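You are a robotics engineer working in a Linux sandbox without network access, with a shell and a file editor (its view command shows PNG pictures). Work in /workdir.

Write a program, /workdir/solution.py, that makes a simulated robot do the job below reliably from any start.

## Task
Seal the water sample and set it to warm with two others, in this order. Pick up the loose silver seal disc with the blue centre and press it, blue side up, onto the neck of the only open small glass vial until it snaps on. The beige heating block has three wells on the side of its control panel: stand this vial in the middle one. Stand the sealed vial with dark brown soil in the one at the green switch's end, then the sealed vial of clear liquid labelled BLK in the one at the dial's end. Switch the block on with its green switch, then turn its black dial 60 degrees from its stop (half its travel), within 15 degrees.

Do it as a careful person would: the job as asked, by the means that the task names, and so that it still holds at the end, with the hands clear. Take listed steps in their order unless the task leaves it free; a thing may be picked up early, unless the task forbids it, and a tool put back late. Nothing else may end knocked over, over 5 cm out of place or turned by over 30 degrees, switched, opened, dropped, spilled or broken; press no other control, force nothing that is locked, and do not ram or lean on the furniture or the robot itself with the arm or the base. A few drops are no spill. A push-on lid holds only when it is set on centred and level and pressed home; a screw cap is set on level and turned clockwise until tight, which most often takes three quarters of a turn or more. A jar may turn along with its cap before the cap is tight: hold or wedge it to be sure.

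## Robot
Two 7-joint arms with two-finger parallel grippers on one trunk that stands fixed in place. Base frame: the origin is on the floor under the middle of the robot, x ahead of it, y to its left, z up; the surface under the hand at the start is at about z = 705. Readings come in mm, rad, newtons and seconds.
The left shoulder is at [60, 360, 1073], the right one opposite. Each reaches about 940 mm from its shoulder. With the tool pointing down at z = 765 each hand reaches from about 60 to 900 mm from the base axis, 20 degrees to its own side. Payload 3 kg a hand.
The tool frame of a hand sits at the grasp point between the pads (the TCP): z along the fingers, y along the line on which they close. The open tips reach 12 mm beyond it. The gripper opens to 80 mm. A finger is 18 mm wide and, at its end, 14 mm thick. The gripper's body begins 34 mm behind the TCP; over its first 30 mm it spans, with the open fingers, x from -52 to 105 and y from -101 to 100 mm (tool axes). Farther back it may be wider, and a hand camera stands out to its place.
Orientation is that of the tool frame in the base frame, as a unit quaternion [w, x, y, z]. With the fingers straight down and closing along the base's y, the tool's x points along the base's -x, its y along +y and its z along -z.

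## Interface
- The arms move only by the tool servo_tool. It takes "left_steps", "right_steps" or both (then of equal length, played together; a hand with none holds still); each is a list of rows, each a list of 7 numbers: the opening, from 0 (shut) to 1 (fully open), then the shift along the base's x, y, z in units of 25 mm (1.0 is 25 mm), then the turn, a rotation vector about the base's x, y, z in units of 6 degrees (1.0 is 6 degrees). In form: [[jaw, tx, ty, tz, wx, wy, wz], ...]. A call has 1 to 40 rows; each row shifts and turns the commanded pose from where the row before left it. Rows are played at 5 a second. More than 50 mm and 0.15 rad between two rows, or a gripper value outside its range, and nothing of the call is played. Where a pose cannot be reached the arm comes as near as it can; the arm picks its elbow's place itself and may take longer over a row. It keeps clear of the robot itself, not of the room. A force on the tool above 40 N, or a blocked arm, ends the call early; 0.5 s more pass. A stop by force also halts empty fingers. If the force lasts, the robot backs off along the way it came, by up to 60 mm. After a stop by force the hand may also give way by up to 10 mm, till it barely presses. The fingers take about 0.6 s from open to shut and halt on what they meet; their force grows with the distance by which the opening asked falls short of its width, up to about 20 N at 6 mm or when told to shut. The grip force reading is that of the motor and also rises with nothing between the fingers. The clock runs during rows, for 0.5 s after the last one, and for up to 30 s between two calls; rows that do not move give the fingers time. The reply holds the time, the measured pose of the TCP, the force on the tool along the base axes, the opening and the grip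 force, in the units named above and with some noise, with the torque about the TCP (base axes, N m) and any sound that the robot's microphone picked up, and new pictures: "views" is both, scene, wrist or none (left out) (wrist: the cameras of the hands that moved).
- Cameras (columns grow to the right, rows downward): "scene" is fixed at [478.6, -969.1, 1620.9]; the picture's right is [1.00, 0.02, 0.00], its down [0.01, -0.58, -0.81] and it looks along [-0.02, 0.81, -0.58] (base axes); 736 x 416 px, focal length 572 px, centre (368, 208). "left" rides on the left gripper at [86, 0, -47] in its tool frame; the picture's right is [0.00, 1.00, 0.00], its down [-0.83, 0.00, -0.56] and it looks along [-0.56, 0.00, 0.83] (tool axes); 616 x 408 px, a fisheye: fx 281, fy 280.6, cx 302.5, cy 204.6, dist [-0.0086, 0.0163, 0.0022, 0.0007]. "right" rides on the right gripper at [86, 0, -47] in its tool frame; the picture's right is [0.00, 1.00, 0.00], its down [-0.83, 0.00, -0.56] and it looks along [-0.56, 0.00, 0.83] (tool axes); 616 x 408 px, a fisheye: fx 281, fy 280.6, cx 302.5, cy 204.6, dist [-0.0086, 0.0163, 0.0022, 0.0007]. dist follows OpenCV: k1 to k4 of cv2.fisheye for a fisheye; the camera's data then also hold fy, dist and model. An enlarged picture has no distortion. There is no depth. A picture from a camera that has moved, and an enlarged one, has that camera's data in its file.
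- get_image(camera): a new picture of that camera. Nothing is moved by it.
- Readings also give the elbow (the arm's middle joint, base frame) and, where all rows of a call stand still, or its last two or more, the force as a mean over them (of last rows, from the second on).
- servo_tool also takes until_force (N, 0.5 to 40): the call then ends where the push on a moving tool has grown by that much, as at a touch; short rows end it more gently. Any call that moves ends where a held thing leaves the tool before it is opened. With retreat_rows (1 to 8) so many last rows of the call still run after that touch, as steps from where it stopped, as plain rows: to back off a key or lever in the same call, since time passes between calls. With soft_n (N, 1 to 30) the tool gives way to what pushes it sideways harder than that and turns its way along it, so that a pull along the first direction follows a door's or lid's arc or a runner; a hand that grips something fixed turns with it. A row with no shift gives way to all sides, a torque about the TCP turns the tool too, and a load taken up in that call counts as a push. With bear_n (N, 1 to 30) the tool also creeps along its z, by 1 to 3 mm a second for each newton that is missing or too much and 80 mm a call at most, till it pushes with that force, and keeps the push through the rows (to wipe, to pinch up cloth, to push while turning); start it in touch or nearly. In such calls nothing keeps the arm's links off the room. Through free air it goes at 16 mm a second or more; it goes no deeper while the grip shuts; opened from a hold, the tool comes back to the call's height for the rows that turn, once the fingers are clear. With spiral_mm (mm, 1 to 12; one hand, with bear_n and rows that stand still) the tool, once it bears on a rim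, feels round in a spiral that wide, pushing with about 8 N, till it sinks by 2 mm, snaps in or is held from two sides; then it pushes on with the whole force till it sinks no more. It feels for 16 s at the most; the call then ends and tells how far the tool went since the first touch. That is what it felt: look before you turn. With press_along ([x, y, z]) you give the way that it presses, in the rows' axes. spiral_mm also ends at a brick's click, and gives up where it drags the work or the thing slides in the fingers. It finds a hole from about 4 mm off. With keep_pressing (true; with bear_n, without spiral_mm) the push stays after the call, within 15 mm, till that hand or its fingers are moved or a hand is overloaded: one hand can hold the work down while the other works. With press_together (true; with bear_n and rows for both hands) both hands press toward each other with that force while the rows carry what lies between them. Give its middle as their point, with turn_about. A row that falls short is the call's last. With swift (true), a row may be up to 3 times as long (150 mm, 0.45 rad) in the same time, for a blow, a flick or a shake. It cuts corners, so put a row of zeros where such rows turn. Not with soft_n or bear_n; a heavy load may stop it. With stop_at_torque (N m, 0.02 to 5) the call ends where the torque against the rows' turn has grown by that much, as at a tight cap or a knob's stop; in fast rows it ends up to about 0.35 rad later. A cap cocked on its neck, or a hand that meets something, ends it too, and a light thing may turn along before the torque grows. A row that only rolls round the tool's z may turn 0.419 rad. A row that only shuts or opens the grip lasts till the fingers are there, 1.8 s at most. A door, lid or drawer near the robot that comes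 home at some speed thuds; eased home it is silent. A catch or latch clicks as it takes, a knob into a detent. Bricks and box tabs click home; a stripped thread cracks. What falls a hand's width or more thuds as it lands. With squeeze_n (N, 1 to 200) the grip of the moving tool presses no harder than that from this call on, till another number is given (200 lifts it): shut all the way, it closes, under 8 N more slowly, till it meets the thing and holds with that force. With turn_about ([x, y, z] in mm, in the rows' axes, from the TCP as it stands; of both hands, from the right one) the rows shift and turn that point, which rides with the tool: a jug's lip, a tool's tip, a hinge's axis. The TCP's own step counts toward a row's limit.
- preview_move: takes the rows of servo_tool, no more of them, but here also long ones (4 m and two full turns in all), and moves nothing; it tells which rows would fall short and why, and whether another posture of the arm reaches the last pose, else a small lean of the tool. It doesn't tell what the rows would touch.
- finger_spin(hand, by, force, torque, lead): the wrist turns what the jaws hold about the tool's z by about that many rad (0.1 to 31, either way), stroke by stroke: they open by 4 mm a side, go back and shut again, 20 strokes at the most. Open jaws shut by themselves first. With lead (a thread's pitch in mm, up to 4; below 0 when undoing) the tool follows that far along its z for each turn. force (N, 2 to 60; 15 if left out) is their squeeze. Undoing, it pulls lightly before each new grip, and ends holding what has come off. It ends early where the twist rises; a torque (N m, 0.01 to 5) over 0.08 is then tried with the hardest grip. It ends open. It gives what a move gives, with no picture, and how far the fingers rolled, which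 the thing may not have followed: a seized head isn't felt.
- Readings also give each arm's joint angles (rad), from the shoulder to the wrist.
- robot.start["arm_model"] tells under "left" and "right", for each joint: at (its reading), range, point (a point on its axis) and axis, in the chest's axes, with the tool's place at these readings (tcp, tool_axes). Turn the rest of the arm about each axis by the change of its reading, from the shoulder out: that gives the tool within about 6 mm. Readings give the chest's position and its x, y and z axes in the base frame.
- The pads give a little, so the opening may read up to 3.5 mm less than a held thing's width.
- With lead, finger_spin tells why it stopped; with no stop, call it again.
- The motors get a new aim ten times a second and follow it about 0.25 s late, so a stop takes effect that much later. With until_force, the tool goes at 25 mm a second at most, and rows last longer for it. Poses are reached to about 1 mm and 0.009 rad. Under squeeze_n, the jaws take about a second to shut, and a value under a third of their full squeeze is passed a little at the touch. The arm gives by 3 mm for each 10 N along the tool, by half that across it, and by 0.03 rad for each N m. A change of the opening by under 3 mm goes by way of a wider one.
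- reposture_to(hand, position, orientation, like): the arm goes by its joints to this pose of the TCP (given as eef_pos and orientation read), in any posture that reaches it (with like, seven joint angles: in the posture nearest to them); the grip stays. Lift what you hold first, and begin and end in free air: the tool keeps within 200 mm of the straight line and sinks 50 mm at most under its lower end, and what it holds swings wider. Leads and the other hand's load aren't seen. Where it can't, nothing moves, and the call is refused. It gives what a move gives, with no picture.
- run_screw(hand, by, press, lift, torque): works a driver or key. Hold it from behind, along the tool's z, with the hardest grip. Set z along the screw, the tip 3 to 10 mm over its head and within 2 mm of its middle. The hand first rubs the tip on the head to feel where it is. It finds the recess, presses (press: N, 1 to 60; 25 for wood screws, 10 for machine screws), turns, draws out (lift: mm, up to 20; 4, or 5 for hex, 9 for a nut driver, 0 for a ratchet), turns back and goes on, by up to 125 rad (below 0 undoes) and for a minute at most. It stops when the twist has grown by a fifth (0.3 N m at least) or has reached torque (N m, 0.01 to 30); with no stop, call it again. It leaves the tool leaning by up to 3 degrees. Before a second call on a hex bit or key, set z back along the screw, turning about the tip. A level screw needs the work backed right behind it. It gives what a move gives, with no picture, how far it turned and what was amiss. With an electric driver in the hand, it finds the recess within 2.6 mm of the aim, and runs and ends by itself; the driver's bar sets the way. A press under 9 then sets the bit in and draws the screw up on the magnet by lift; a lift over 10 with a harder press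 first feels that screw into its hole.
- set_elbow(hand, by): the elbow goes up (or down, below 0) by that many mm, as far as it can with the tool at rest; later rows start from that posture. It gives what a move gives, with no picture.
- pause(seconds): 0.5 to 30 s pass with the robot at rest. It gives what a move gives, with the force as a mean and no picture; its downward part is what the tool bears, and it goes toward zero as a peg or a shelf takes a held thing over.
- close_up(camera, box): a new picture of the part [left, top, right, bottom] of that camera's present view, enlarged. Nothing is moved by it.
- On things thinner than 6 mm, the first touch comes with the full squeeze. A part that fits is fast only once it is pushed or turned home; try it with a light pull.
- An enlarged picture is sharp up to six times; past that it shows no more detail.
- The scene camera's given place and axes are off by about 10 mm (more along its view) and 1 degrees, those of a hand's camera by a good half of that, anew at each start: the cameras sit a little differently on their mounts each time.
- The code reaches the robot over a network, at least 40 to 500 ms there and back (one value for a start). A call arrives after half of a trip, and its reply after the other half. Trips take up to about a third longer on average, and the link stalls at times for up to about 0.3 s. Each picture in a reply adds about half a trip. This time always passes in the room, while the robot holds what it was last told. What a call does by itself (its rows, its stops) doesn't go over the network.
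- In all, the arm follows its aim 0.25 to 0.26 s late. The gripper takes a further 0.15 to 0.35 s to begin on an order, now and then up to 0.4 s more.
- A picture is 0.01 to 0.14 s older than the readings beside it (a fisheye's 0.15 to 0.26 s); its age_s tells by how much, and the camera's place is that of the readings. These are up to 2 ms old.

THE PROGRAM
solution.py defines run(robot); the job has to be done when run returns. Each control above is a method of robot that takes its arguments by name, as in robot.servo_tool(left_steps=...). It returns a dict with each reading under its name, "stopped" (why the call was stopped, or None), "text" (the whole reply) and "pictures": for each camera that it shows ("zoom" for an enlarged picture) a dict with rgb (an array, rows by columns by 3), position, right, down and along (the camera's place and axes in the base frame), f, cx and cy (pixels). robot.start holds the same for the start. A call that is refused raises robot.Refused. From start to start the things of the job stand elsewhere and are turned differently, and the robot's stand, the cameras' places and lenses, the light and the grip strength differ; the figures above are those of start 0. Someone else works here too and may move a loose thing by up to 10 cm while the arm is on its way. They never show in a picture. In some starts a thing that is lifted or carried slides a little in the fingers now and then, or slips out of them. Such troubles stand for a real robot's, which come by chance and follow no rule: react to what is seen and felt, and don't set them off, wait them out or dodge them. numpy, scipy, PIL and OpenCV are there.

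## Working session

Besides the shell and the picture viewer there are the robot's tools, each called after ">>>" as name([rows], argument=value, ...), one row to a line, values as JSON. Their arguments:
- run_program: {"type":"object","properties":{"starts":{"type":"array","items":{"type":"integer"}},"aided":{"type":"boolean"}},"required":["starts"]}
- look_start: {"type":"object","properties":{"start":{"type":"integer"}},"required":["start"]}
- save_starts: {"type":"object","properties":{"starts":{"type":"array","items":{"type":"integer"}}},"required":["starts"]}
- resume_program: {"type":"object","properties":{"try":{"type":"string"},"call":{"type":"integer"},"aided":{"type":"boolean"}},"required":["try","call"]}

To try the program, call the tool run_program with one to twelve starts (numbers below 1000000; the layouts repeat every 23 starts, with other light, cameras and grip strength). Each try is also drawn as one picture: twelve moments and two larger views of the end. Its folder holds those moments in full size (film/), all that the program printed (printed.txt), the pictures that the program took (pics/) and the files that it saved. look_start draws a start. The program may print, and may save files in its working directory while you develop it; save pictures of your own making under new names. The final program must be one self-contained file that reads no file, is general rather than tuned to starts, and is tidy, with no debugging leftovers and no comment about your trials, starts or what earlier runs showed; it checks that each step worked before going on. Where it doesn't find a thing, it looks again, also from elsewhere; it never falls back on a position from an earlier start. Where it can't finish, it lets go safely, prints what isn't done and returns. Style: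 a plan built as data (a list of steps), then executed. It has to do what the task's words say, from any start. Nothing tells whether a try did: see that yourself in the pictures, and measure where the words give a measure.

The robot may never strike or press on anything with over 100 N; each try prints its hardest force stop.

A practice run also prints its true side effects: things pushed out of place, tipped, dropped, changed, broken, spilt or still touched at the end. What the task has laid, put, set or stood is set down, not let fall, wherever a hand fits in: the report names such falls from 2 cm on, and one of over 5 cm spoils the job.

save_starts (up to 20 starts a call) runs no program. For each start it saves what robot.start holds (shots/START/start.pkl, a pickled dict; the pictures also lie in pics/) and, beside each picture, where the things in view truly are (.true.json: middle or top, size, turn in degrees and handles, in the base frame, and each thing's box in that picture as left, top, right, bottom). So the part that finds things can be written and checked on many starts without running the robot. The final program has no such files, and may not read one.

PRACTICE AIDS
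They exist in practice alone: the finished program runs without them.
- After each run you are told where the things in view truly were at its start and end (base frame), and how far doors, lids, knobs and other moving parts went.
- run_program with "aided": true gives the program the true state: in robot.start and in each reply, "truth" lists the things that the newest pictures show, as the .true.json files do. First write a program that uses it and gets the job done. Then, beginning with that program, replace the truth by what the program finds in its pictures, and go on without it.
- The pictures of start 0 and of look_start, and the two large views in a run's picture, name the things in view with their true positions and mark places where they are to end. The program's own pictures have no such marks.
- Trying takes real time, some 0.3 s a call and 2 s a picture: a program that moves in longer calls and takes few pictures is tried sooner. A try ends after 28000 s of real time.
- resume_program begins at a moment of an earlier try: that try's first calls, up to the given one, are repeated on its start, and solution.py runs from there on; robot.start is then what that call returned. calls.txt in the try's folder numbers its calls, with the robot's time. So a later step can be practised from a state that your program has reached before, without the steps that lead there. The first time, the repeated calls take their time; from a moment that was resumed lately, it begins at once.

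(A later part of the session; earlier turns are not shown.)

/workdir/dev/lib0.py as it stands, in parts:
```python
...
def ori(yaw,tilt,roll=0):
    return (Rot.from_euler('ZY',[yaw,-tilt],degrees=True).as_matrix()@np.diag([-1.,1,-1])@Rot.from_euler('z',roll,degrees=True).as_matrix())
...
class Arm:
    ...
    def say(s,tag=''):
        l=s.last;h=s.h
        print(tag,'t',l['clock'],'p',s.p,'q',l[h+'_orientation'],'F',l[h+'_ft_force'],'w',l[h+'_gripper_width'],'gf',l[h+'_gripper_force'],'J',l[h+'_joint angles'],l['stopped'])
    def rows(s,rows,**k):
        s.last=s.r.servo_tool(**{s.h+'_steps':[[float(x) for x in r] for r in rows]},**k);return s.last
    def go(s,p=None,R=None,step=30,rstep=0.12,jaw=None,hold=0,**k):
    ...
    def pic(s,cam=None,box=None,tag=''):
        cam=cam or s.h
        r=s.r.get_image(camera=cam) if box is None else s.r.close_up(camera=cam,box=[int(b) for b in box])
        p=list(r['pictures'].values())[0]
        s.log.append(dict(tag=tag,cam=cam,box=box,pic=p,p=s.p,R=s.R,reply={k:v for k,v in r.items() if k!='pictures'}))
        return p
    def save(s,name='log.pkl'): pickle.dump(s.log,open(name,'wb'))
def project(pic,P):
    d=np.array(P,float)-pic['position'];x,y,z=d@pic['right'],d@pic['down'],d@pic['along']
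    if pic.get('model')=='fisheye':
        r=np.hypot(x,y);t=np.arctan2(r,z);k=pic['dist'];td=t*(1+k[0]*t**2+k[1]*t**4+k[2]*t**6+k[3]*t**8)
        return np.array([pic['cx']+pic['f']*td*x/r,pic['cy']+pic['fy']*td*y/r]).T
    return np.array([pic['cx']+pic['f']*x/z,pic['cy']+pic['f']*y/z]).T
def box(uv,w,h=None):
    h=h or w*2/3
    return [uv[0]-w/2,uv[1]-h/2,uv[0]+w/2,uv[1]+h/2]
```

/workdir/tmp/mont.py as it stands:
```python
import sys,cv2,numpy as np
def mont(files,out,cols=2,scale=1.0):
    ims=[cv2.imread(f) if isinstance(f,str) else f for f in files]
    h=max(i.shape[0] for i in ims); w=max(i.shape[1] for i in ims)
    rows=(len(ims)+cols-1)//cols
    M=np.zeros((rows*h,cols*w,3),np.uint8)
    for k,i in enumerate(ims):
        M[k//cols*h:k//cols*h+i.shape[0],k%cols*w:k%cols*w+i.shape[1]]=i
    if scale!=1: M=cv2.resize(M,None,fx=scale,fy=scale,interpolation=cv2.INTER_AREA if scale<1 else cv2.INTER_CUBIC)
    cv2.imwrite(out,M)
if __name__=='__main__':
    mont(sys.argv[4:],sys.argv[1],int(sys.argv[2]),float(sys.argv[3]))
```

View /workdir/tmp/a.png

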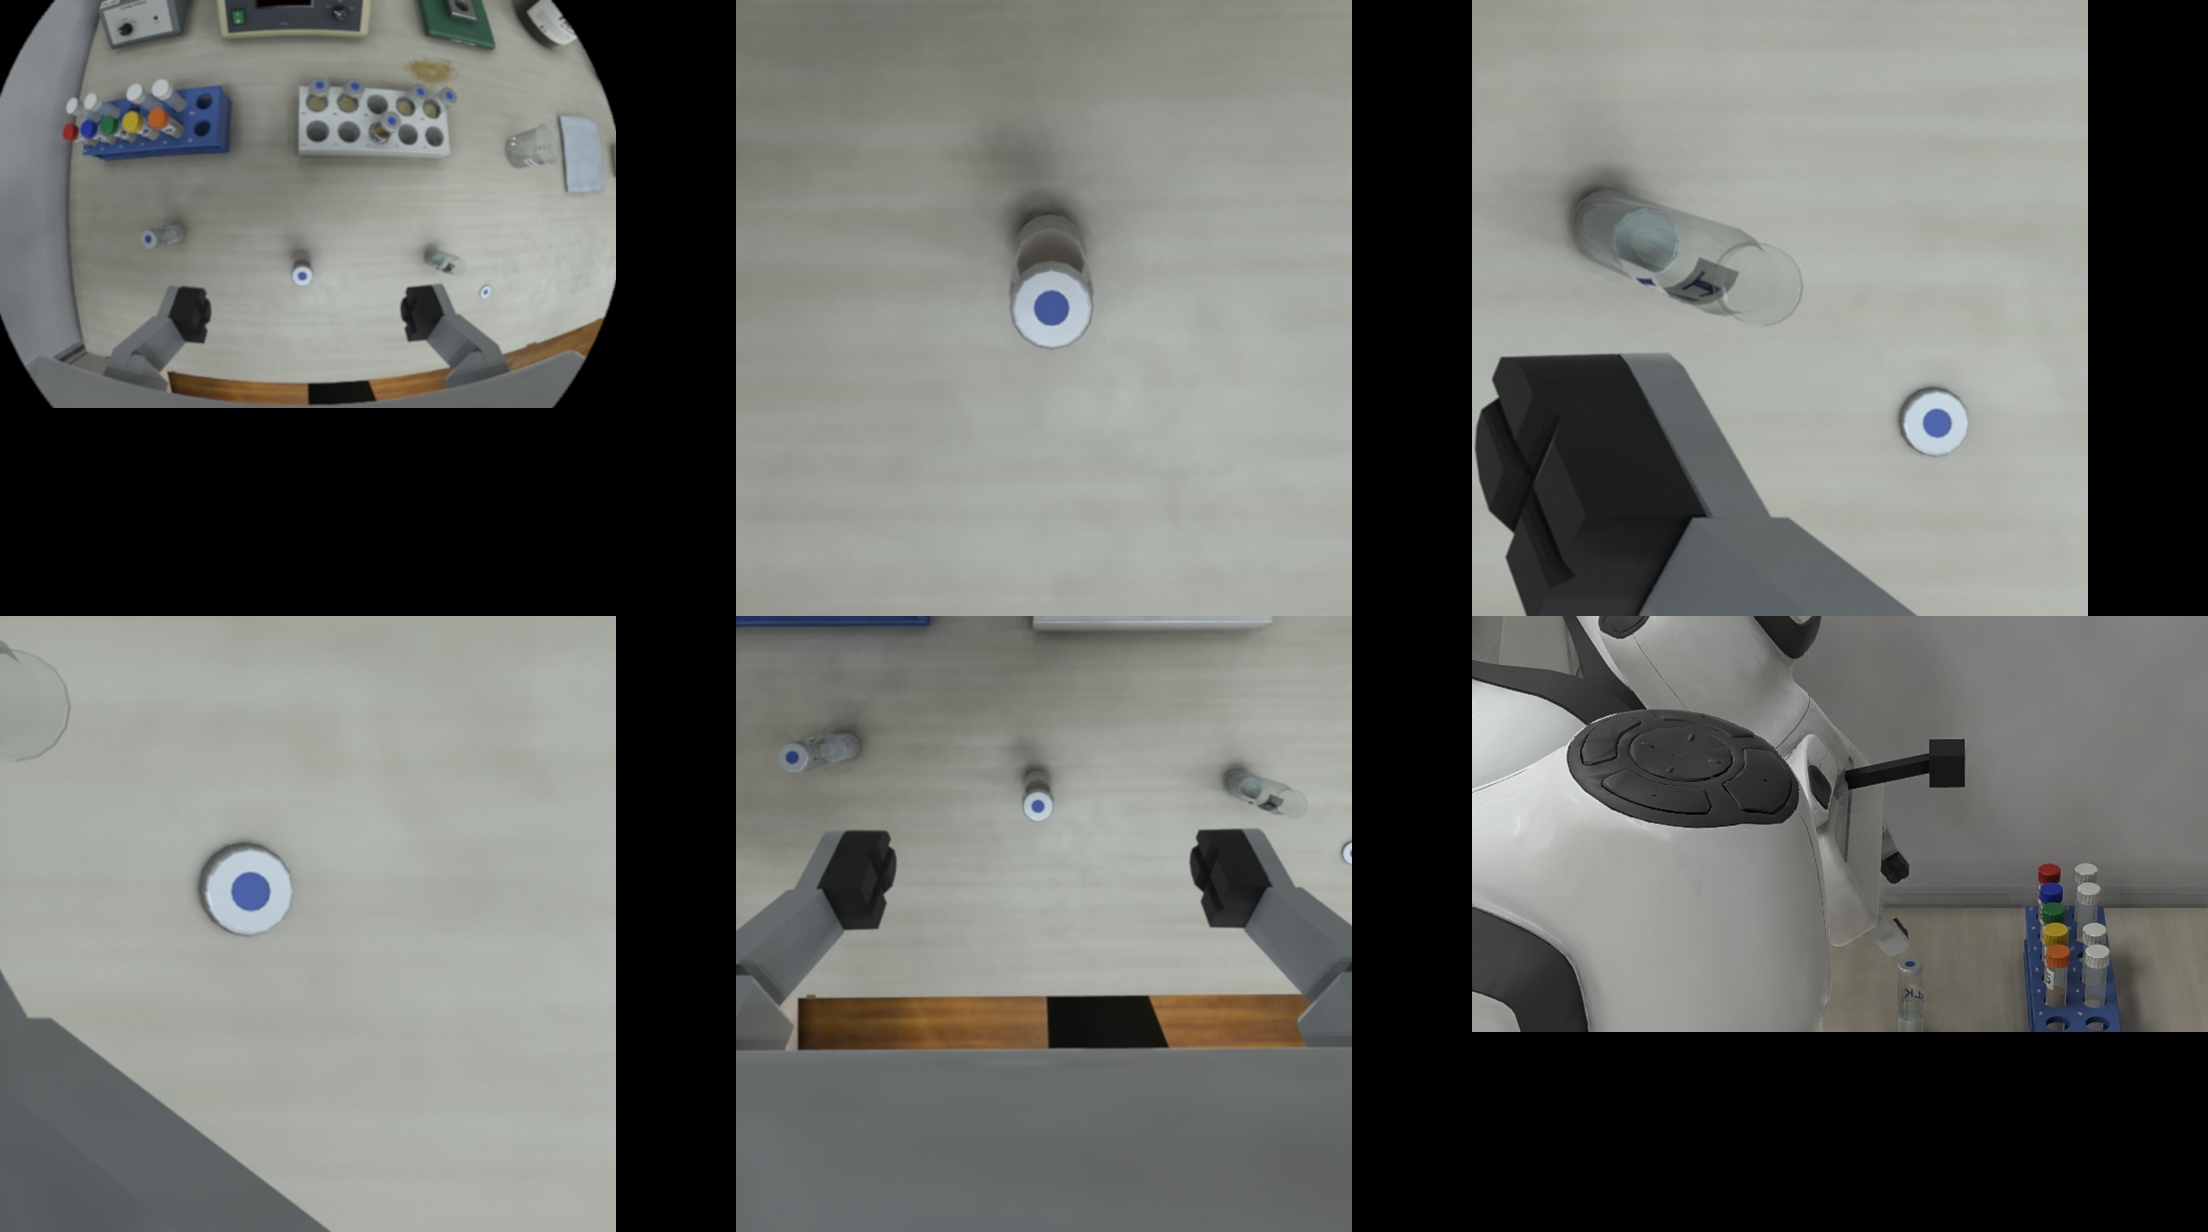

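View /workdir/tmp/b.png

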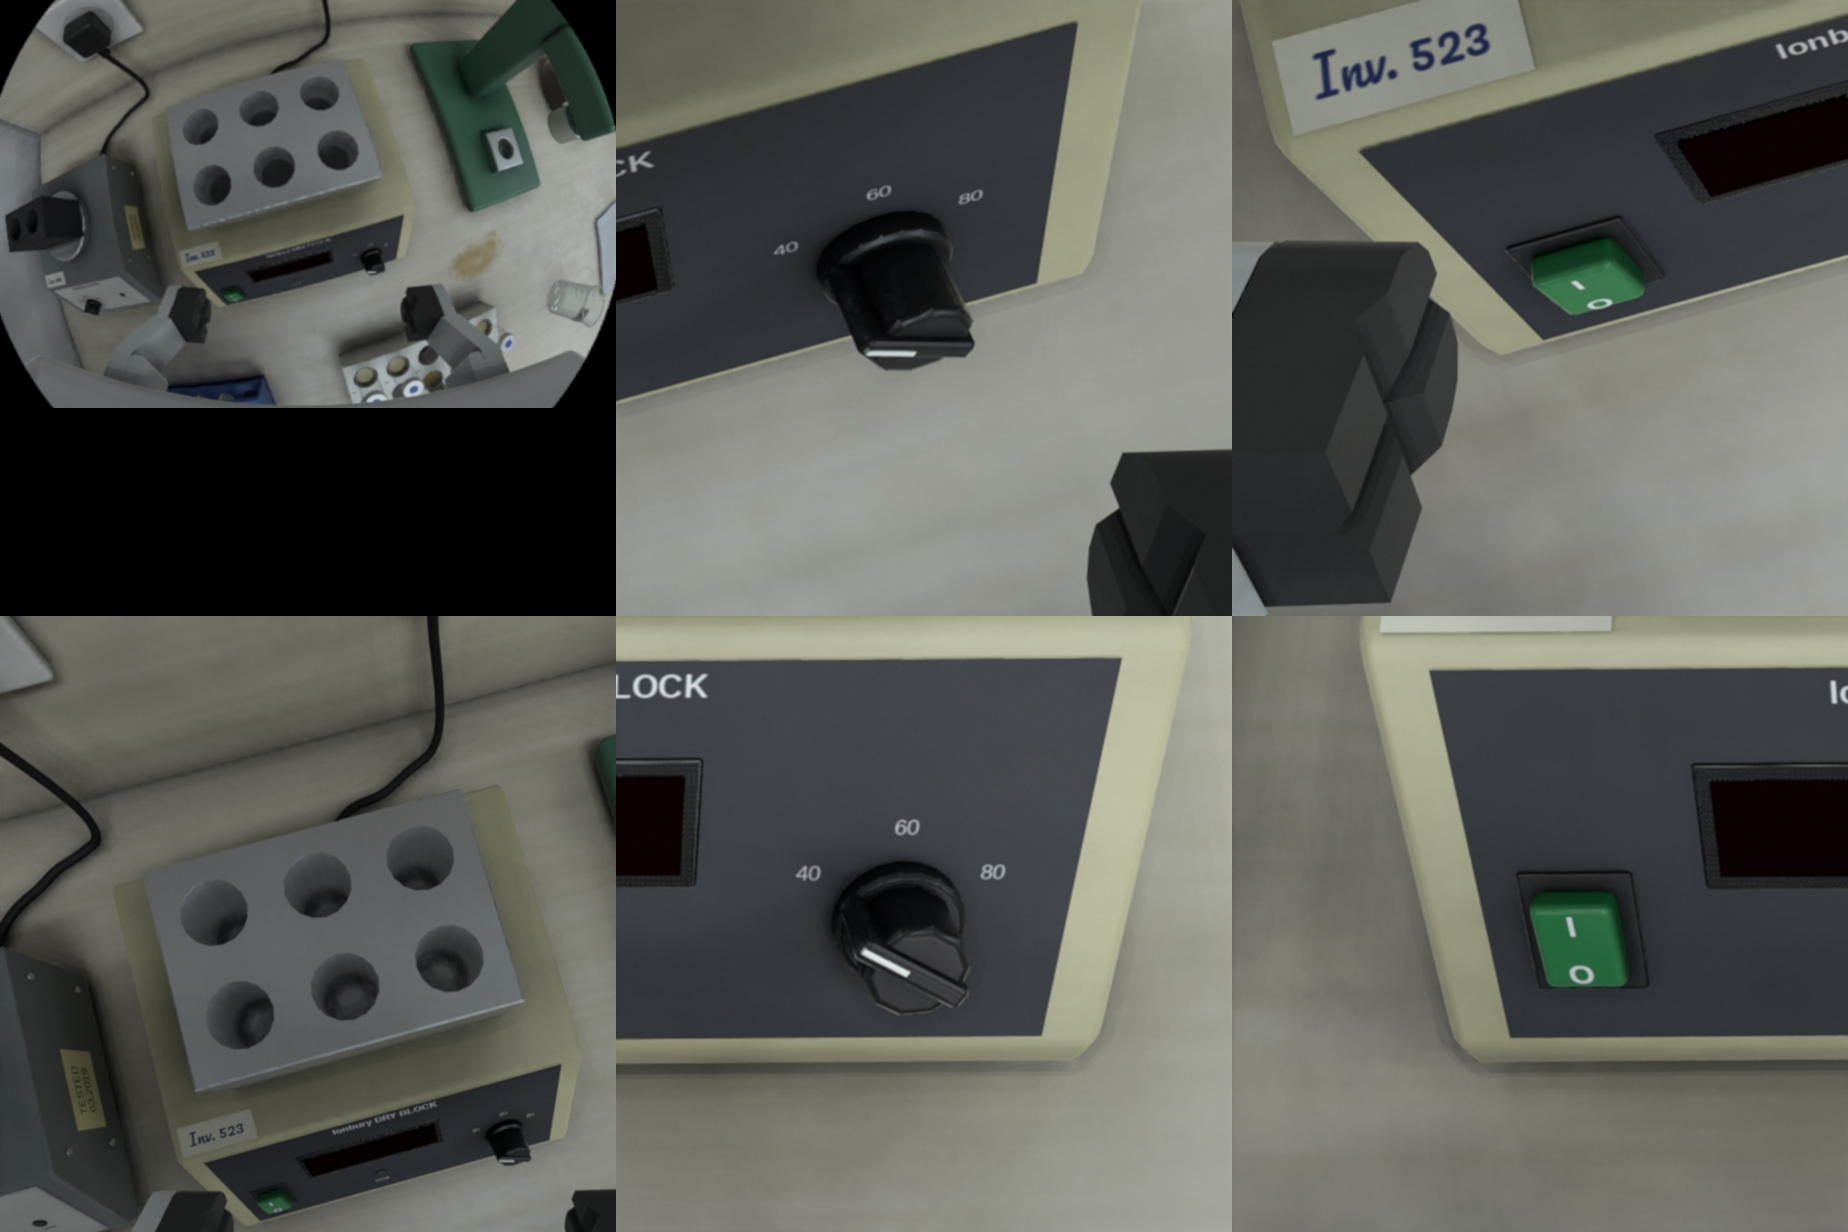

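```bash
cd /workdir; python3 -c "
import pickle
L=pickle.load(open('runs/003_start0/log.pkl','rb'))
for l in L[:2]: print(l['reply'], l['pic']['position'].tolist(), l['pic']['right'].tolist())
"
cat > dev/e2.py <<'E'
def run(robot):
    L=Arm(robot,'left');Rr=Arm(robot,'right')
    Rr.go([400,-480,1080])
    L.last=Rr.last
    L.go([400,100,1000],ori(-45,0,0),hold=3)
    D=np.array([370,-170,705.]);V=np.array([430,-70,780.])
    R0=ori(-60,0,0)
    L.go(D+[0,0,120],R0,hold=3)
    L.last=robot.pause(seconds=1);L.say('pause')
    L.go(D+[0,0,50],R0,hold=3,jaw=0.45)
    L.last=robot.pause(seconds=1);L.say('pause')
    L.go(D+[0,0,20],R0,hold=3)
    L.go(D+[0,0,20],R0,hold=3)
    L.go(D+[0,0,20],R0,hold=3)
    p=L.pic(); L.pic(box=box(project(p,D),140,140))
    L.go(D+[0,0,5],R0,step=1,until_force=3)
    print(L.last['text'])
    L.last=robot.pause(seconds=1);L.say('pause')
    L.rows([[0,0,0,0,0,0,0]]*5);L.jaw=0;L.say('closed');print(L.last['text'])
    p=L.pic(); L.pic(box=box(project(p,D),140,140))
    L.go(D+[0,0,120],R0,hold=3)
    p=L.pic(); L.pic(box=box(project(p,L.p-[0,0,10]),140,140))
    print(L.log[-1]['reply'].get('truth'))
    L.go(V+[0,0,40],R0,hold=3)
    L.go(V+[0,0,18],R0,hold=3)
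    L.go(V+[0,0,18],R0,hold=3)
    p=L.pic(); L.pic(box=box(project(p,L.p-[0,0,10]),140,140))
    L.go(V+[0,0,5],R0,step=1,until_force=3)
    print(L.last['text'])
    p=L.pic(); L.pic(box=box(project(p,L.p-[0,0,10]),140,140))
    for i in range(8):
        L.rows([[0,0,0,-1/25,0,0,0]]+[[0]*7]*3);L.say('press');print([l for l in L.last['text'].split('\n') if not l.startswith(('left','right','chest','clock'))])
        if L.last['left_ft_force'][2]>28: break
    p=L.pic(); L.pic(box=box(project(p,L.p-[0,0,10]),140,140))
    L.rows([[0.5,0,0,0,0,0,0]]*3);L.jaw=.5
    L.go(V+[0,0,50],R0,hold=3)
    p=L.pic(); L.pic(box=box(project(p,V),140,140))
    L.save()
E
cat dev/lib0.py dev/e2.py > solution.py
```

```text
{'stopped': None, 'text': 'taken', 'taken': '', 'truth': [{'name': 'uncrimped water vial', 'centre': [430.0, -70.0, 742.0], 'size': [23.0, 23.0, 75.0], 'yaw': -90.0, 'tilt': 0, 'foot_top_z': [705.0, 780.0]}, {'name': 'middle front block well', 'top': [831.0, 110.0, 791.0], 'size': [26.0, 26.0], 'yaw': -90.0}, {'name': 'uncrimped soil vial', 'centre': [430.0, 100.0, 742.0], 'size': [23.0, 23.0, 75.0], 'yaw': -90.0, 'tilt': 0, 'foot_top_z': [705.0, 780.0]}, {'name': 'left front block well', 'top': [831.0, 152.0, 791.0], 'size': [26.0, 26.0], 'yaw': -90.0}, {'name': 'blank headspace vial', 'centre': [463.0, 262.0, 743.0], 'size': [23.0, 23.0, 77.0], 'yaw': 147.0, 'tilt': 0, 'foot_top_z': [705.0, 782.0]}, {'name': 'right front block well', 'top': [831.0, 68.0, 791.0], 'size': [26.0, 26.0], 'yaw': -90.0}, {'name': 'heating block switch', 'centre': [744.0, 182.0, 747.0], 'handles': [[742.0, 182.0, 748.0]], 'moves': 'turns', 'axis': [0.0, 1.0, 0.0], 'pivot': [746.0, 182.0, 746.0], 'now': -7.0, 'shut_open': [-7.0, 7.0]}, {'name': 'block temperature dial', 'centre': [742.0,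 50.0, 752.0], 'handles': [[739.0, 50.0, 754.0]], 'moves': 'turns', 'axis': [0.77, 0.0, -0.64], 'pivot': [748.0, 50.0, 747.0], 'now': 0.0, 'shut_open': [0.0, 120.0]}, {'name': 'crimp cap', 'centre': [430.0, 100.0, 782.0], 'size': [22.0, 21.0, 3.0], 'yaw': -90.0, 'tilt': 0, 'foot_top_z': [780.0, 783.0]}, {'name': 'crimped oil vial', 'centre': [582.0, 10.0, 747.0], 'size': [23.0, 23.0, 77.0], 'yaw': -104.0, 'tilt': 0, 'foot_top_z': [709.0, 786.0]}, {'name': 'yellow tube cap', 'centre': [584.0, 274.0, 803.0], 'size': [21.0, 20.0, 12.0], 'yaw': -84.0, 'tilt': 0, 'foot_top_z': [797.0, 809.0]}, {'name': 'headspace vial', 'centre': [618.0, 82.0, 747.0], 'size': [23.0, 23.0, 77.0], 'yaw': -105.0, 'tilt': 0, 'foot_top_z': [709.0, 786.0]}, {'name': 'headspace vial', 'centre': [618.0, 46.0, 747.0], 'size': [23.0, 23.0, 77.0], 'yaw': -68.0, 'tilt': 0, 'foot_top_z': [709.0, 786.0]}, {'name': 'orange-capped sample tube', 'centre': [584.0, 242.0, 759.0], 'size': [17.0, 17.0, 100.0], 'yaw': -100.0, 'tilt': 0, 'foot_top_z': [709.0, 809.0]}, {'name': 'headspace rack', 'centre': [600.0, 10.0, 722.0], 'size': [186.0, 78.0, 34.0], 'yaw': -90.0, 'tilt': 0, 'foot_top_z': [705.0, 739.0]}, {'name': 'empty tube', 'centre': [616.0, 242.0, 759.0], 'size': [17.0, 17.0, 100.0], 'yaw': -96.0, 'tilt': 0, 'foot_top_z': [709.0, 809.0]}]} [495.4, 100.3, 1037.1] [-0.0004, -1.0, 0.0034]
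{'stopped': None, 'text': '3.76 times; it has an f, cx and cy of its own', '3.76 times; it has an f, cx and cy of its own': '', 'truth': [{'name': 'uncrimped water vial', 'centre': [430.0, -70.0, 742.0], 'size': [23.0, 23.0, 75.0], 'yaw': -90.0, 'tilt': 0, 'foot_top_z': [705.0, 780.0]}, {'name': 'middle front block well', 'top': [831.0, 110.0, 791.0], 'size': [26.0, 26.0], 'yaw': -90.0}, {'name': 'uncrimped soil vial', 'centre': [430.0, 100.0, 742.0], 'size': [23.0, 23.0, 75.0], 'yaw': -90.0, 'tilt': 0, 'foot_top_z': [705.0, 780.0]}, {'name': 'left front block well', 'top': [831.0, 152.0, 791.0], 'size': [26.0, 26.0], 'yaw': -90.0}, {'name': 'blank headspace vial', 'centre': [463.0, 262.0, 743.0], 'size': [23.0, 23.0, 77.0], 'yaw': 147.0, 'tilt': 0, 'foot_top_z': [705.0, 782.0]}, {'name': 'right front block well', 'top': [831.0, 68.0, 791.0], 'size': [26.0, 26.0], 'yaw': -90.0}, {'name': 'heating block switch', 'centre': [744.0, 182.0, 747.0], 'handles': [[742.0, 182.0, 748.0]], 'moves': 'turns', 'axis': [0.0, 1.0, 0.0], 'pivot': [746.0, 182.0, 746.0], 'now': -7.0, 'shut_open': [-7.0, 7.0]}, {'name': 'block temperature dial', 'centre': [742.0, 50.0, 752.0], 'handles': [[739.0, 50.0, 754.0]], 'moves': 'turns', 'axis': [0.77, 0.0, -0.64], 'pivot': [748.0, 50.0, 747.0], 'now': 0.0, 'shut_open': [0.0, 120.0]}, {'name': 'crimp cap', 'centre': [430.0, 100.0, 782.0], 'size': [22.0, 21.0, 3.0], 'yaw': -90.0, 'tilt': 0, 'foot_top_z': [780.0, 783.0]}, {'name': 'crimped oil vial', 'centre': [582.0, 10.0, 747.0], 'size': [23.0, 23.0, 77.0], 'yaw': -104.0, 'tilt': 0, 'foot_top_z': [709.0, 786.0]}, {'name': 'yellow tube cap', 'centre': [584.0, 274.0, 803.0], 'size': [21.0, 20.0, 12.0], 'yaw': -84.0, 'tilt': 0, 'foot_top_z': [797.0, 809.0]}, {'name': 'headspace vial', 'centre': [618.0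, 82.0, 747.0], 'size': [23.0, 23.0, 77.0], 'yaw': -105.0, 'tilt': 0, 'foot_top_z': [709.0, 786.0]}, {'name': 'headspace vial', 'centre': [618.0, 46.0, 747.0], 'size': [23.0, 23.0, 77.0], 'yaw': -68.0, 'tilt': 0, 'foot_top_z': [709.0, 786.0]}, {'name': 'orange-capped sample tube', 'centre': [584.0, 242.0, 759.0], 'size': [17.0, 17.0, 100.0], 'yaw': -100.0, 'tilt': 0, 'foot_top_z': [709.0, 809.0]}, {'name': 'headspace rack', 'centre': [600.0, 10.0, 722.0], 'size': [186.0, 78.0, 34.0], 'yaw': -90.0, 'tilt': 0, 'foot_top_z': [705.0, 739.0]}, {'name': 'empty tube', 'centre': [616.0, 242.0, 759.0], 'size': [17.0, 17.0, 100.0], 'yaw': -96.0, 'tilt': 0, 'foot_top_z': [709.0, 809.0]}]} [495.3, 100.3, 1037.0] [-0.0006, -1.0, 0.0033]
```

>>> run_program(starts=[0], aided=true)

```text
start 0: the program ran to its end; ended at 63 s after 41 calls; force stops 0; side effects: none; picture: runs/004_start0/film.png
truly, at the start (base frame, mm): uncrimped water vial middle [430.0, -70.0, 742.0], turned -90.0 degrees; middle front block well top [831.0, 110.0, 791.0], turned -90.0 degrees; uncrimped soil vial middle [430.0, 100.0, 742.0], turned -90.0 degrees; left front block well top [831.0, 152.0, 791.0], turned -90.0 degrees; blank headspace vial middle [463.0, 262.0, 743.0], turned 147.0 degrees; right front block well top [831.0, 68.0, 791.0], turned -90.0 degrees; heating block switch middle [744.0, 182.0, 747.0], turned to -7.0 degrees (shut -7.0, open 7.0); block temperature dial middle [742.0, 50.0, 752.0], turned to 0.0 degrees (shut 0.0, open 120.0); crimper lever middle [861.0, -178.0, 1029.0], turned to -0.0 degrees (shut 0.0, open 60.0); crimper jaw middle [810.0, -150.0, 838.0], slid to -0.0 (shut 0.0, open 27.0); solvent beaker middle [580.0, -230.0, 741.0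], turned -90.0 degrees; yellow tube cap middle [584.0, 274.0, 803.0], turned -84.0 degrees; headspace vial middle [618.0, -62.0, 747.0], turned -107.0 degrees; headspace vial middle [618.0, -26.0, 747.0], turned -94.0 degrees; dispenser plunger middle [870.0, -380.0, 1007.0], slid to -0.0 (shut 0.0, open 28.0); crimp cap middle [430.0, 100.0, 782.0], turned -90.0 degrees
truly, at the end (base frame, mm): uncrimped water vial middle [431.0, -71.0, 742.0], turned -90.0 degrees; middle front block well top [831.0, 110.0, 791.0], turned -90.0 degrees; uncrimped soil vial middle [430.0, 100.0, 742.0], turned -90.0 degrees; left front block well top [831.0, 152.0, 791.0], turned -90.0 degrees; right front block well top [831.0, 68.0, 791.0], turned -90.0 degrees; heating block switch middle [744.0, 182.0, 747.0], turned to -7.0 degrees (shut -7.0, open 7.0); block temperature dial middle [742.0, 50.0, 752.0], turned to 0.0 degrees (shut 0.0, open 120.0); crimp cap middle [431.0, -71.0, 783.0], turned -93.0 degrees; crimp cap middle [430.0, 100.0, 782.0], turned -90.0 degrees; crimped oil vial middle [582.0, 10.0, 747.0], turned -104.0 degrees; headspace vial middle [618.0, -62.0, 747.0], turned -107.0 degrees; headspace vial middle [618.0, -26.0, 747.0], turned -94.0 degrees; headspace rack middle [600.0, 10.0, 722.0], turned -90.0 degrees; headspace vial middle [618.0, 46.0, 747.0], turned -68.0 degrees; solvent beaker middle [580.0, -230.0, 741.0], turned -90.0 degrees; headspace vial middle [618.0, 82.0, 747.0], turned -105.0 degrees
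truly, parts that move: heating block switch turns from -7 (shut) to 7 (open) degrees: -7 at the start, -7 to -7 on the way, -7 at the end; block temperature dial turns from 0 (shut) to 120 (open) degrees: 0 at the start, 0 to 0 on the way, 0 at the end; crimper lever turns from 0 (shut) to 60 (open) degrees: -0 at the start, -0 to -0 on the way, -0 at the end; crimper jaw slides from 0 (shut) to 27 (open) mm: -0 at the start, -0 to -0 on the way, -0 at the end; dispenser plunger slides from 0 (shut) to 28 (open) mm: -0 at the start, -0 to -0 on the way, -0 at the end
 as the tool got
   err [0.6 0.2 8.1] [0.   0.   0.25]
clock: 41.5
left_eef_pos: [430.6, -69.8, 793.1]
left_orientation: [0.0, 0.498, 0.867, 0.0]
left_ft_force: [0.1, -0.5, -0.4]
left_moment: [0.0, -0.01, 0.0]
left_gripper_width: 19.6
left_gripper_force: 20.3
left_joint angles: [0.538, 0.557, 0.3, 2.128, -0.333, 0.501, 0.045]
left_elbow: [245.2, 219.2, 1300.2]
right_eef_pos: [401.6, -478.8, 1082.5]
right_orientation: [0.0, 0.0, 1.0, 0.0]
right_ft_force: [0.5, 0.2, 0.8]
right_moment: [0.03, 0.03, -0.01]
right_gripper_width: 79.8
right_gripper_force: 0.1
right_joint angles: [-0.047, -0.614, -0.26, 2.609, -0.164, 1.136, -0.192]
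right_elbow: [-59.2, -374.8, 1376.9]
left joints allow a turn about the tool's z of: [4.189, -2.967]
chest position: [0.1, 0.0, 1073.1]
chest axes: [[1.0, 0.0, 0.0], [0.0, 1.0, 0.0], [0.0, 0.0, 1.0]]
stopped in row 5 (left hand): the force on the tool changed by as much as was asked; the commanded pose now lies on the row's line, as far along as the tool got
press t 44.2 p [430.6 -69.9 792.9] q [0.0, 0.498, 0.867, 0.001] F [-1.0, -0.3, 2.6] w 19.6 gf 20.1 J [0.538, 0.557, 0.298, 2.128, -0.333, 0.499, 0.047] None
[]
press t 45.8 p [431.3 -69.5 792.5] q [0.001, 0.498, 0.867, 0.001] F [-0.1, 0.5, 4.4] w 19.6 gf 20.7 J [0.538, 0.559, 0.298, 2.128, -0.333, 0.497, 0.045] None
[]
press t 47.5 p [431.  -70.9 792.2] q [0.001, 0.498, 0.867, 0.001] F [-0.1, 0.5, 7.3] w 19.6 gf 19.9 J [0.541, 0.56, 0.297, 2.124, -0.335, 0.499, 0.049] None
['heard: snap']
press t 49.1 p [431.2 -70.6 792.2] q [0.001, 0.499, 0.867, 0.0] F [-0.8, 0.1, 6.5] w 19.6 gf 19.4 J [0.538, 0.56, 0.298, 2.124, -0.333, 0.497, 0.045] None
[]
press t 50.8 p [431.4 -70.5 792.1] q [0.002, 0.498, 0.867, -0.001] F [-0.3, 0.1, 9.4] w 19.6 gf 20.1 J [0.538, 0.562, 0.298, 2.124, -0.333, 0.496, 0.045] None
[]
press t 52.4 p [431.  -71.1 791.8] q [0.001, 0.498, 0.867, -0.002] F [-1.5, 0.6, 12.3] w 19.6 gf 19.5 J [0.536, 0.562, 0.3, 2.124, -0.332, 0.496, 0.044] None
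['heard: pop']
press t 54.0 p [430.5 -71.2 791.8] q [0.001, 0.498, 0.867, -0.002] F [-1.1, 0.1, 12.5] w 19.6 gf 19.7 J [0.538, 0.562, 0.3, 2.124, -0.333, 0.496, 0.045] None
[]
press t 55.7 p [431.4 -72.6 791.8] q [0.002, 0.498, 0.867, -0.002] F [-2.0, 0.2, 16.4] w 19.6 gf 19.3 J [0.538, 0.565, 0.3, 2.121, -0.332, 0.496, 0.045] None
[]
go t 61.7 p [428.  -67.7 821.6] q [0.0, 0.502, 0.865, 0.001] F [-0.5, 0.4, -0.2] w 39.8 gf 0.0 J [0.513, 0.485, 0.332, 2.152, -0.302, 0.548, 0.017] None
   err [-2.   2.3 -8.4] [ 0.1  -0.06 -0.26]
```

```bash
cd /workdir/runs/004_start0; grep -E "^(go|pause|   err|press|closed|stopped|heard)" printed.txt | cut -c1-210; ls pics; cd pics; python3 ../../../tmp/mont.py ../../../tmp/a.png 3 1 *zoom.png
```

```text
go t 3.1 p [ 401.2 -478.7 1082.8] q [0.001, 0.0, 1.0, 0.001] F [0.0, 0.2, 0.2] w 79.8 gf 0.1 J [-0.047, -0.618, -0.262, 2.609, -0.162, 1.136, -0.194] None
   err [1.2 1.3 2.8] 
go t 6.2 p [399.5 103.3 999.5] q [0.0, 0.384, 0.923, 0.001] F [0.1, -0.7, -0.7] w 80.0 gf 0.0 J [0.386, -0.278, 0.262, 2.564, 0.091, 0.848, -0.209] None
   err [-0.5  3.3 -0.5] [ 0.11 -0.04 -0.18]
go t 9.8 p [ 371.3 -172.3  825.5] q [-0.001, 0.5, 0.866, -0.002] F [-0.5, -0.2, 0.1] w 80.0 gf 0.1 J [0.696, 0.597, 0.351, 1.951, -0.318, 0.648, 0.199] None
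   err [ 1.3 -2.3  0.5] [-0.14  0.21 -0.  ]
pause t 11.6 p [ 371.2 -172.2  825.5] q [-0.001, 0.5, 0.866, -0.002] F [-0.6, -0.6, 0.1] w 80.0 gf 0.2 J [0.696, 0.597, 0.351, 1.951, -0.318, 0.648, 0.199] None
go t 13.7 p [ 371.6 -171.6  755. ] q [-0.001, 0.5, 0.866, 0.0] F [0.7, -0.6, 0.0] w 35.7 gf 0.0 J [0.745, 0.747, 0.286, 1.904, -0.377, 0.545, 0.239] None
   err [ 1.6 -1.6  0. ] [ 0.06  0.1  -0.  ]
pause t 15.5 p [ 371.7 -171.6  755. ] q [-0.001, 0.499, 0.866, 0.0] F [-0.9, -0.2, 0.8] w 35.7 gf 0.0 J [0.745, 0.747, 0.288, 1.904, -0.377, 0.545, 0.239] None
go t 17.4 p [ 369.6 -168.4  723. ] q [0.003, 0.499, 0.866, 0.001] F [0.2, -0.1, 1.2] w 35.7 gf 0.1 J [0.773, 0.81, 0.251, 1.89, -0.407, 0.489, 0.265] None
   err [-0.4  1.6 -2. ] [-0.07 -0.36  0.1 ]
go t 19.0 p [ 368.9 -170.6  725.3] q [-0.001, 0.499, 0.866, 0.0] F [0.5, 0.6, -0.6] w 35.7 gf 0.0 J [0.768, 0.81, 0.262, 1.883, -0.396, 0.501, 0.257] None
   err [-1.1 -0.6  0.3] [0.06 0.1  0.1 ]
go t 20.6 p [ 370.8 -170.6  726.3] q [-0.001, 0.499, 0.866, 0.0] F [0.1, -0.3, 0.4] w 35.7 gf 0.2 J [0.764, 0.81, 0.264, 1.881, -0.396, 0.504, 0.253] None
   err [ 0.8 -0.6  1.3] [0.06 0.1  0.1 ]
go t 25.0 p [ 369.1 -170.4  717.5] q [-0.001, 0.503, 0.864, 0.0] F [-0.2, 0.3, -0.1] w 35.7 gf 0.2 J [0.771, 0.829, 0.257, 1.874, -0.403, 0.49, 0.251] stopped in row 13 (left hand): the force on the tool change
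   err [-0.9 -0.4  7.5] [ 0.06  0.1  -0.41]
stopped in row 13 (left hand): the force on the tool changed by as much as was asked; the commanded pose now lies on the row's line, as far along as the tool got
pause t 26.8 p [ 369.1 -170.4  717.5] q [-0.001, 0.503, 0.864, 0.0] F [0.2, 1.0, 0.3] w 35.7 gf 0.1 J [0.77, 0.829, 0.257, 1.874, -0.403, 0.49, 0.251] None
closed t 28.9 p [ 369.1 -170.4  717.5] q [-0.001, 0.503, 0.864, 0.0] F [-0.5, -0.7, 0.6] w 19.5 gf 20.1 J [0.77, 0.829, 0.257, 1.874, -0.403, 0.49, 0.251] None
go t 32.1 p [ 369.  -169.4  822.2] q [0.001, 0.501, 0.866, 0.0] F [-0.5, -0.2, 0.4] w 19.5 gf 20.0 J [0.703, 0.593, 0.342, 1.965, -0.323, 0.634, 0.206] None
   err [-1.   0.6 -2.8] [-0.06 -0.1  -0.1 ]
go t 35.4 p [430.1 -68.9 822.3] q [0.0, 0.498, 0.867, 0.0] F [0.4, -0.5, 0.1] w 19.5 gf 19.9 J [0.513, 0.487, 0.332, 2.147, -0.297, 0.55, 0.021] None
   err [0.1 1.1 2.3] [0.   0.   0.25]
go t 37.0 p [430.4 -70.7 799.3] q [0.0, 0.502, 0.865, 0.0] F [0.1, 0.2, 0.0] w 19.5 gf 20.1 J [0.532, 0.543, 0.309, 2.131, -0.328, 0.511, 0.035] None
   err [ 0.4 -0.7  1.3] [ 0.    0.   -0.26]
go t 38.7 p [430.4 -69.4 797.4] q [0.0, 0.498, 0.867, 0.0] F [0.1, 0.3, -0.1] w 19.5 gf 19.8 J [0.534, 0.546, 0.304, 2.131, -0.328, 0.508, 0.044] None
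   err [ 0.4  0.6 -0.6] [0.   0.   0.25]
go t 41.5 p [430.6 -69.8 793.1] q [0.0, 0.498, 0.867, 0.0] F [0.1, -0.5, -0.4] w 19.6 gf 20.3 J [0.538, 0.557, 0.3, 2.128, -0.333, 0.501, 0.045] stopped in row 5 (left hand): the force on the tool changed by as
   err [0.6 0.2 8.1] [0.   0.   0.25]
stopped in row 5 (left hand): the force on the tool changed by as much as was asked; the commanded pose now lies on the row's line, as far along as the tool got
press t 44.2 p [430.6 -69.9 792.9] q [0.0, 0.498, 0.867, 0.001] F [-1.0, -0.3, 2.6] w 19.6 gf 20.1 J [0.538, 0.557, 0.298, 2.128, -0.333, 0.499, 0.047] None
press t 45.8 p [431.3 -69.5 792.5] q [0.001, 0.498, 0.867, 0.001] F [-0.1, 0.5, 4.4] w 19.6 gf 20.7 J [0.538, 0.559, 0.298, 2.128, -0.333, 0.497, 0.045] None
press t 47.5 p [431.  -70.9 792.2] q [0.001, 0.498, 0.867, 0.001] F [-0.1, 0.5, 7.3] w 19.6 gf 19.9 J [0.541, 0.56, 0.297, 2.124, -0.335, 0.499, 0.049] None
press t 49.1 p [431.2 -70.6 792.2] q [0.001, 0.499, 0.867, 0.0] F [-0.8, 0.1, 6.5] w 19.6 gf 19.4 J [0.538, 0.56, 0.298, 2.124, -0.333, 0.497, 0.045] None
press t 50.8 p [431.4 -70.5 792.1] q [0.002, 0.498, 0.867, -0.001] F [-0.3, 0.1, 9.4] w 19.6 gf 20.1 J [0.538, 0.562, 0.298, 2.124, -0.333, 0.496, 0.045] None
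press t 52.4 p [431.  -71.1 791.8] q [0.001, 0.498, 0.867, -0.002] F [-1.5, 0.6, 12.3] w 19.6 gf 19.5 J [0.536, 0.562, 0.3, 2.124, -0.332, 0.496, 0.044] None
press t 54.0 p [430.5 -71.2 791.8] q [0.001, 0.498, 0.867, -0.002] F [-1.1, 0.1, 12.5] w 19.6 gf 19.7 J [0.538, 0.562, 0.3, 2.124, -0.333, 0.496, 0.045] None
press t 55.7 p [431.4 -72.6 791.8] q [0.002, 0.498, 0.867, -0.002] F [-2.0, 0.2, 16.4] w 19.6 gf 19.3 J [0.538, 0.565, 0.3, 2.121, -0.332, 0.496, 0.045] None
go t 61.7 p [428.  -67.7 821.6] q [0.0, 0.502, 0.865, 0.001] F [-0.5, 0.4, -0.2] w 39.8 gf 0.0 J [0.513, 0.485, 0.332, 2.152, -0.302, 0.548, 0.017] None
   err [-2.   2.3 -8.4] [ 0.1  -0.06 -0.26]
000_left.json
000_left.png
000_right.json
000_right.png
000_scene.json
000_scene.png
013_left.json
013_left.png
014_zoom.json
014_zoom.png
019_left.json
019_left.png
020_zoom.json
020_zoom.png
023_left.json
023_left.png
024_zoom.json
024_zoom.png
029_left.json
029_left.png
030_zoom.json
030_zoom.png
032_left.json
032_left.png
033_zoom.json
033_zoom.png
044_left.json
044_left.png
046_zoom.json
046_zoom.png
050_left.json
050_left.png
051_zoom.json
051_zoom.png
```

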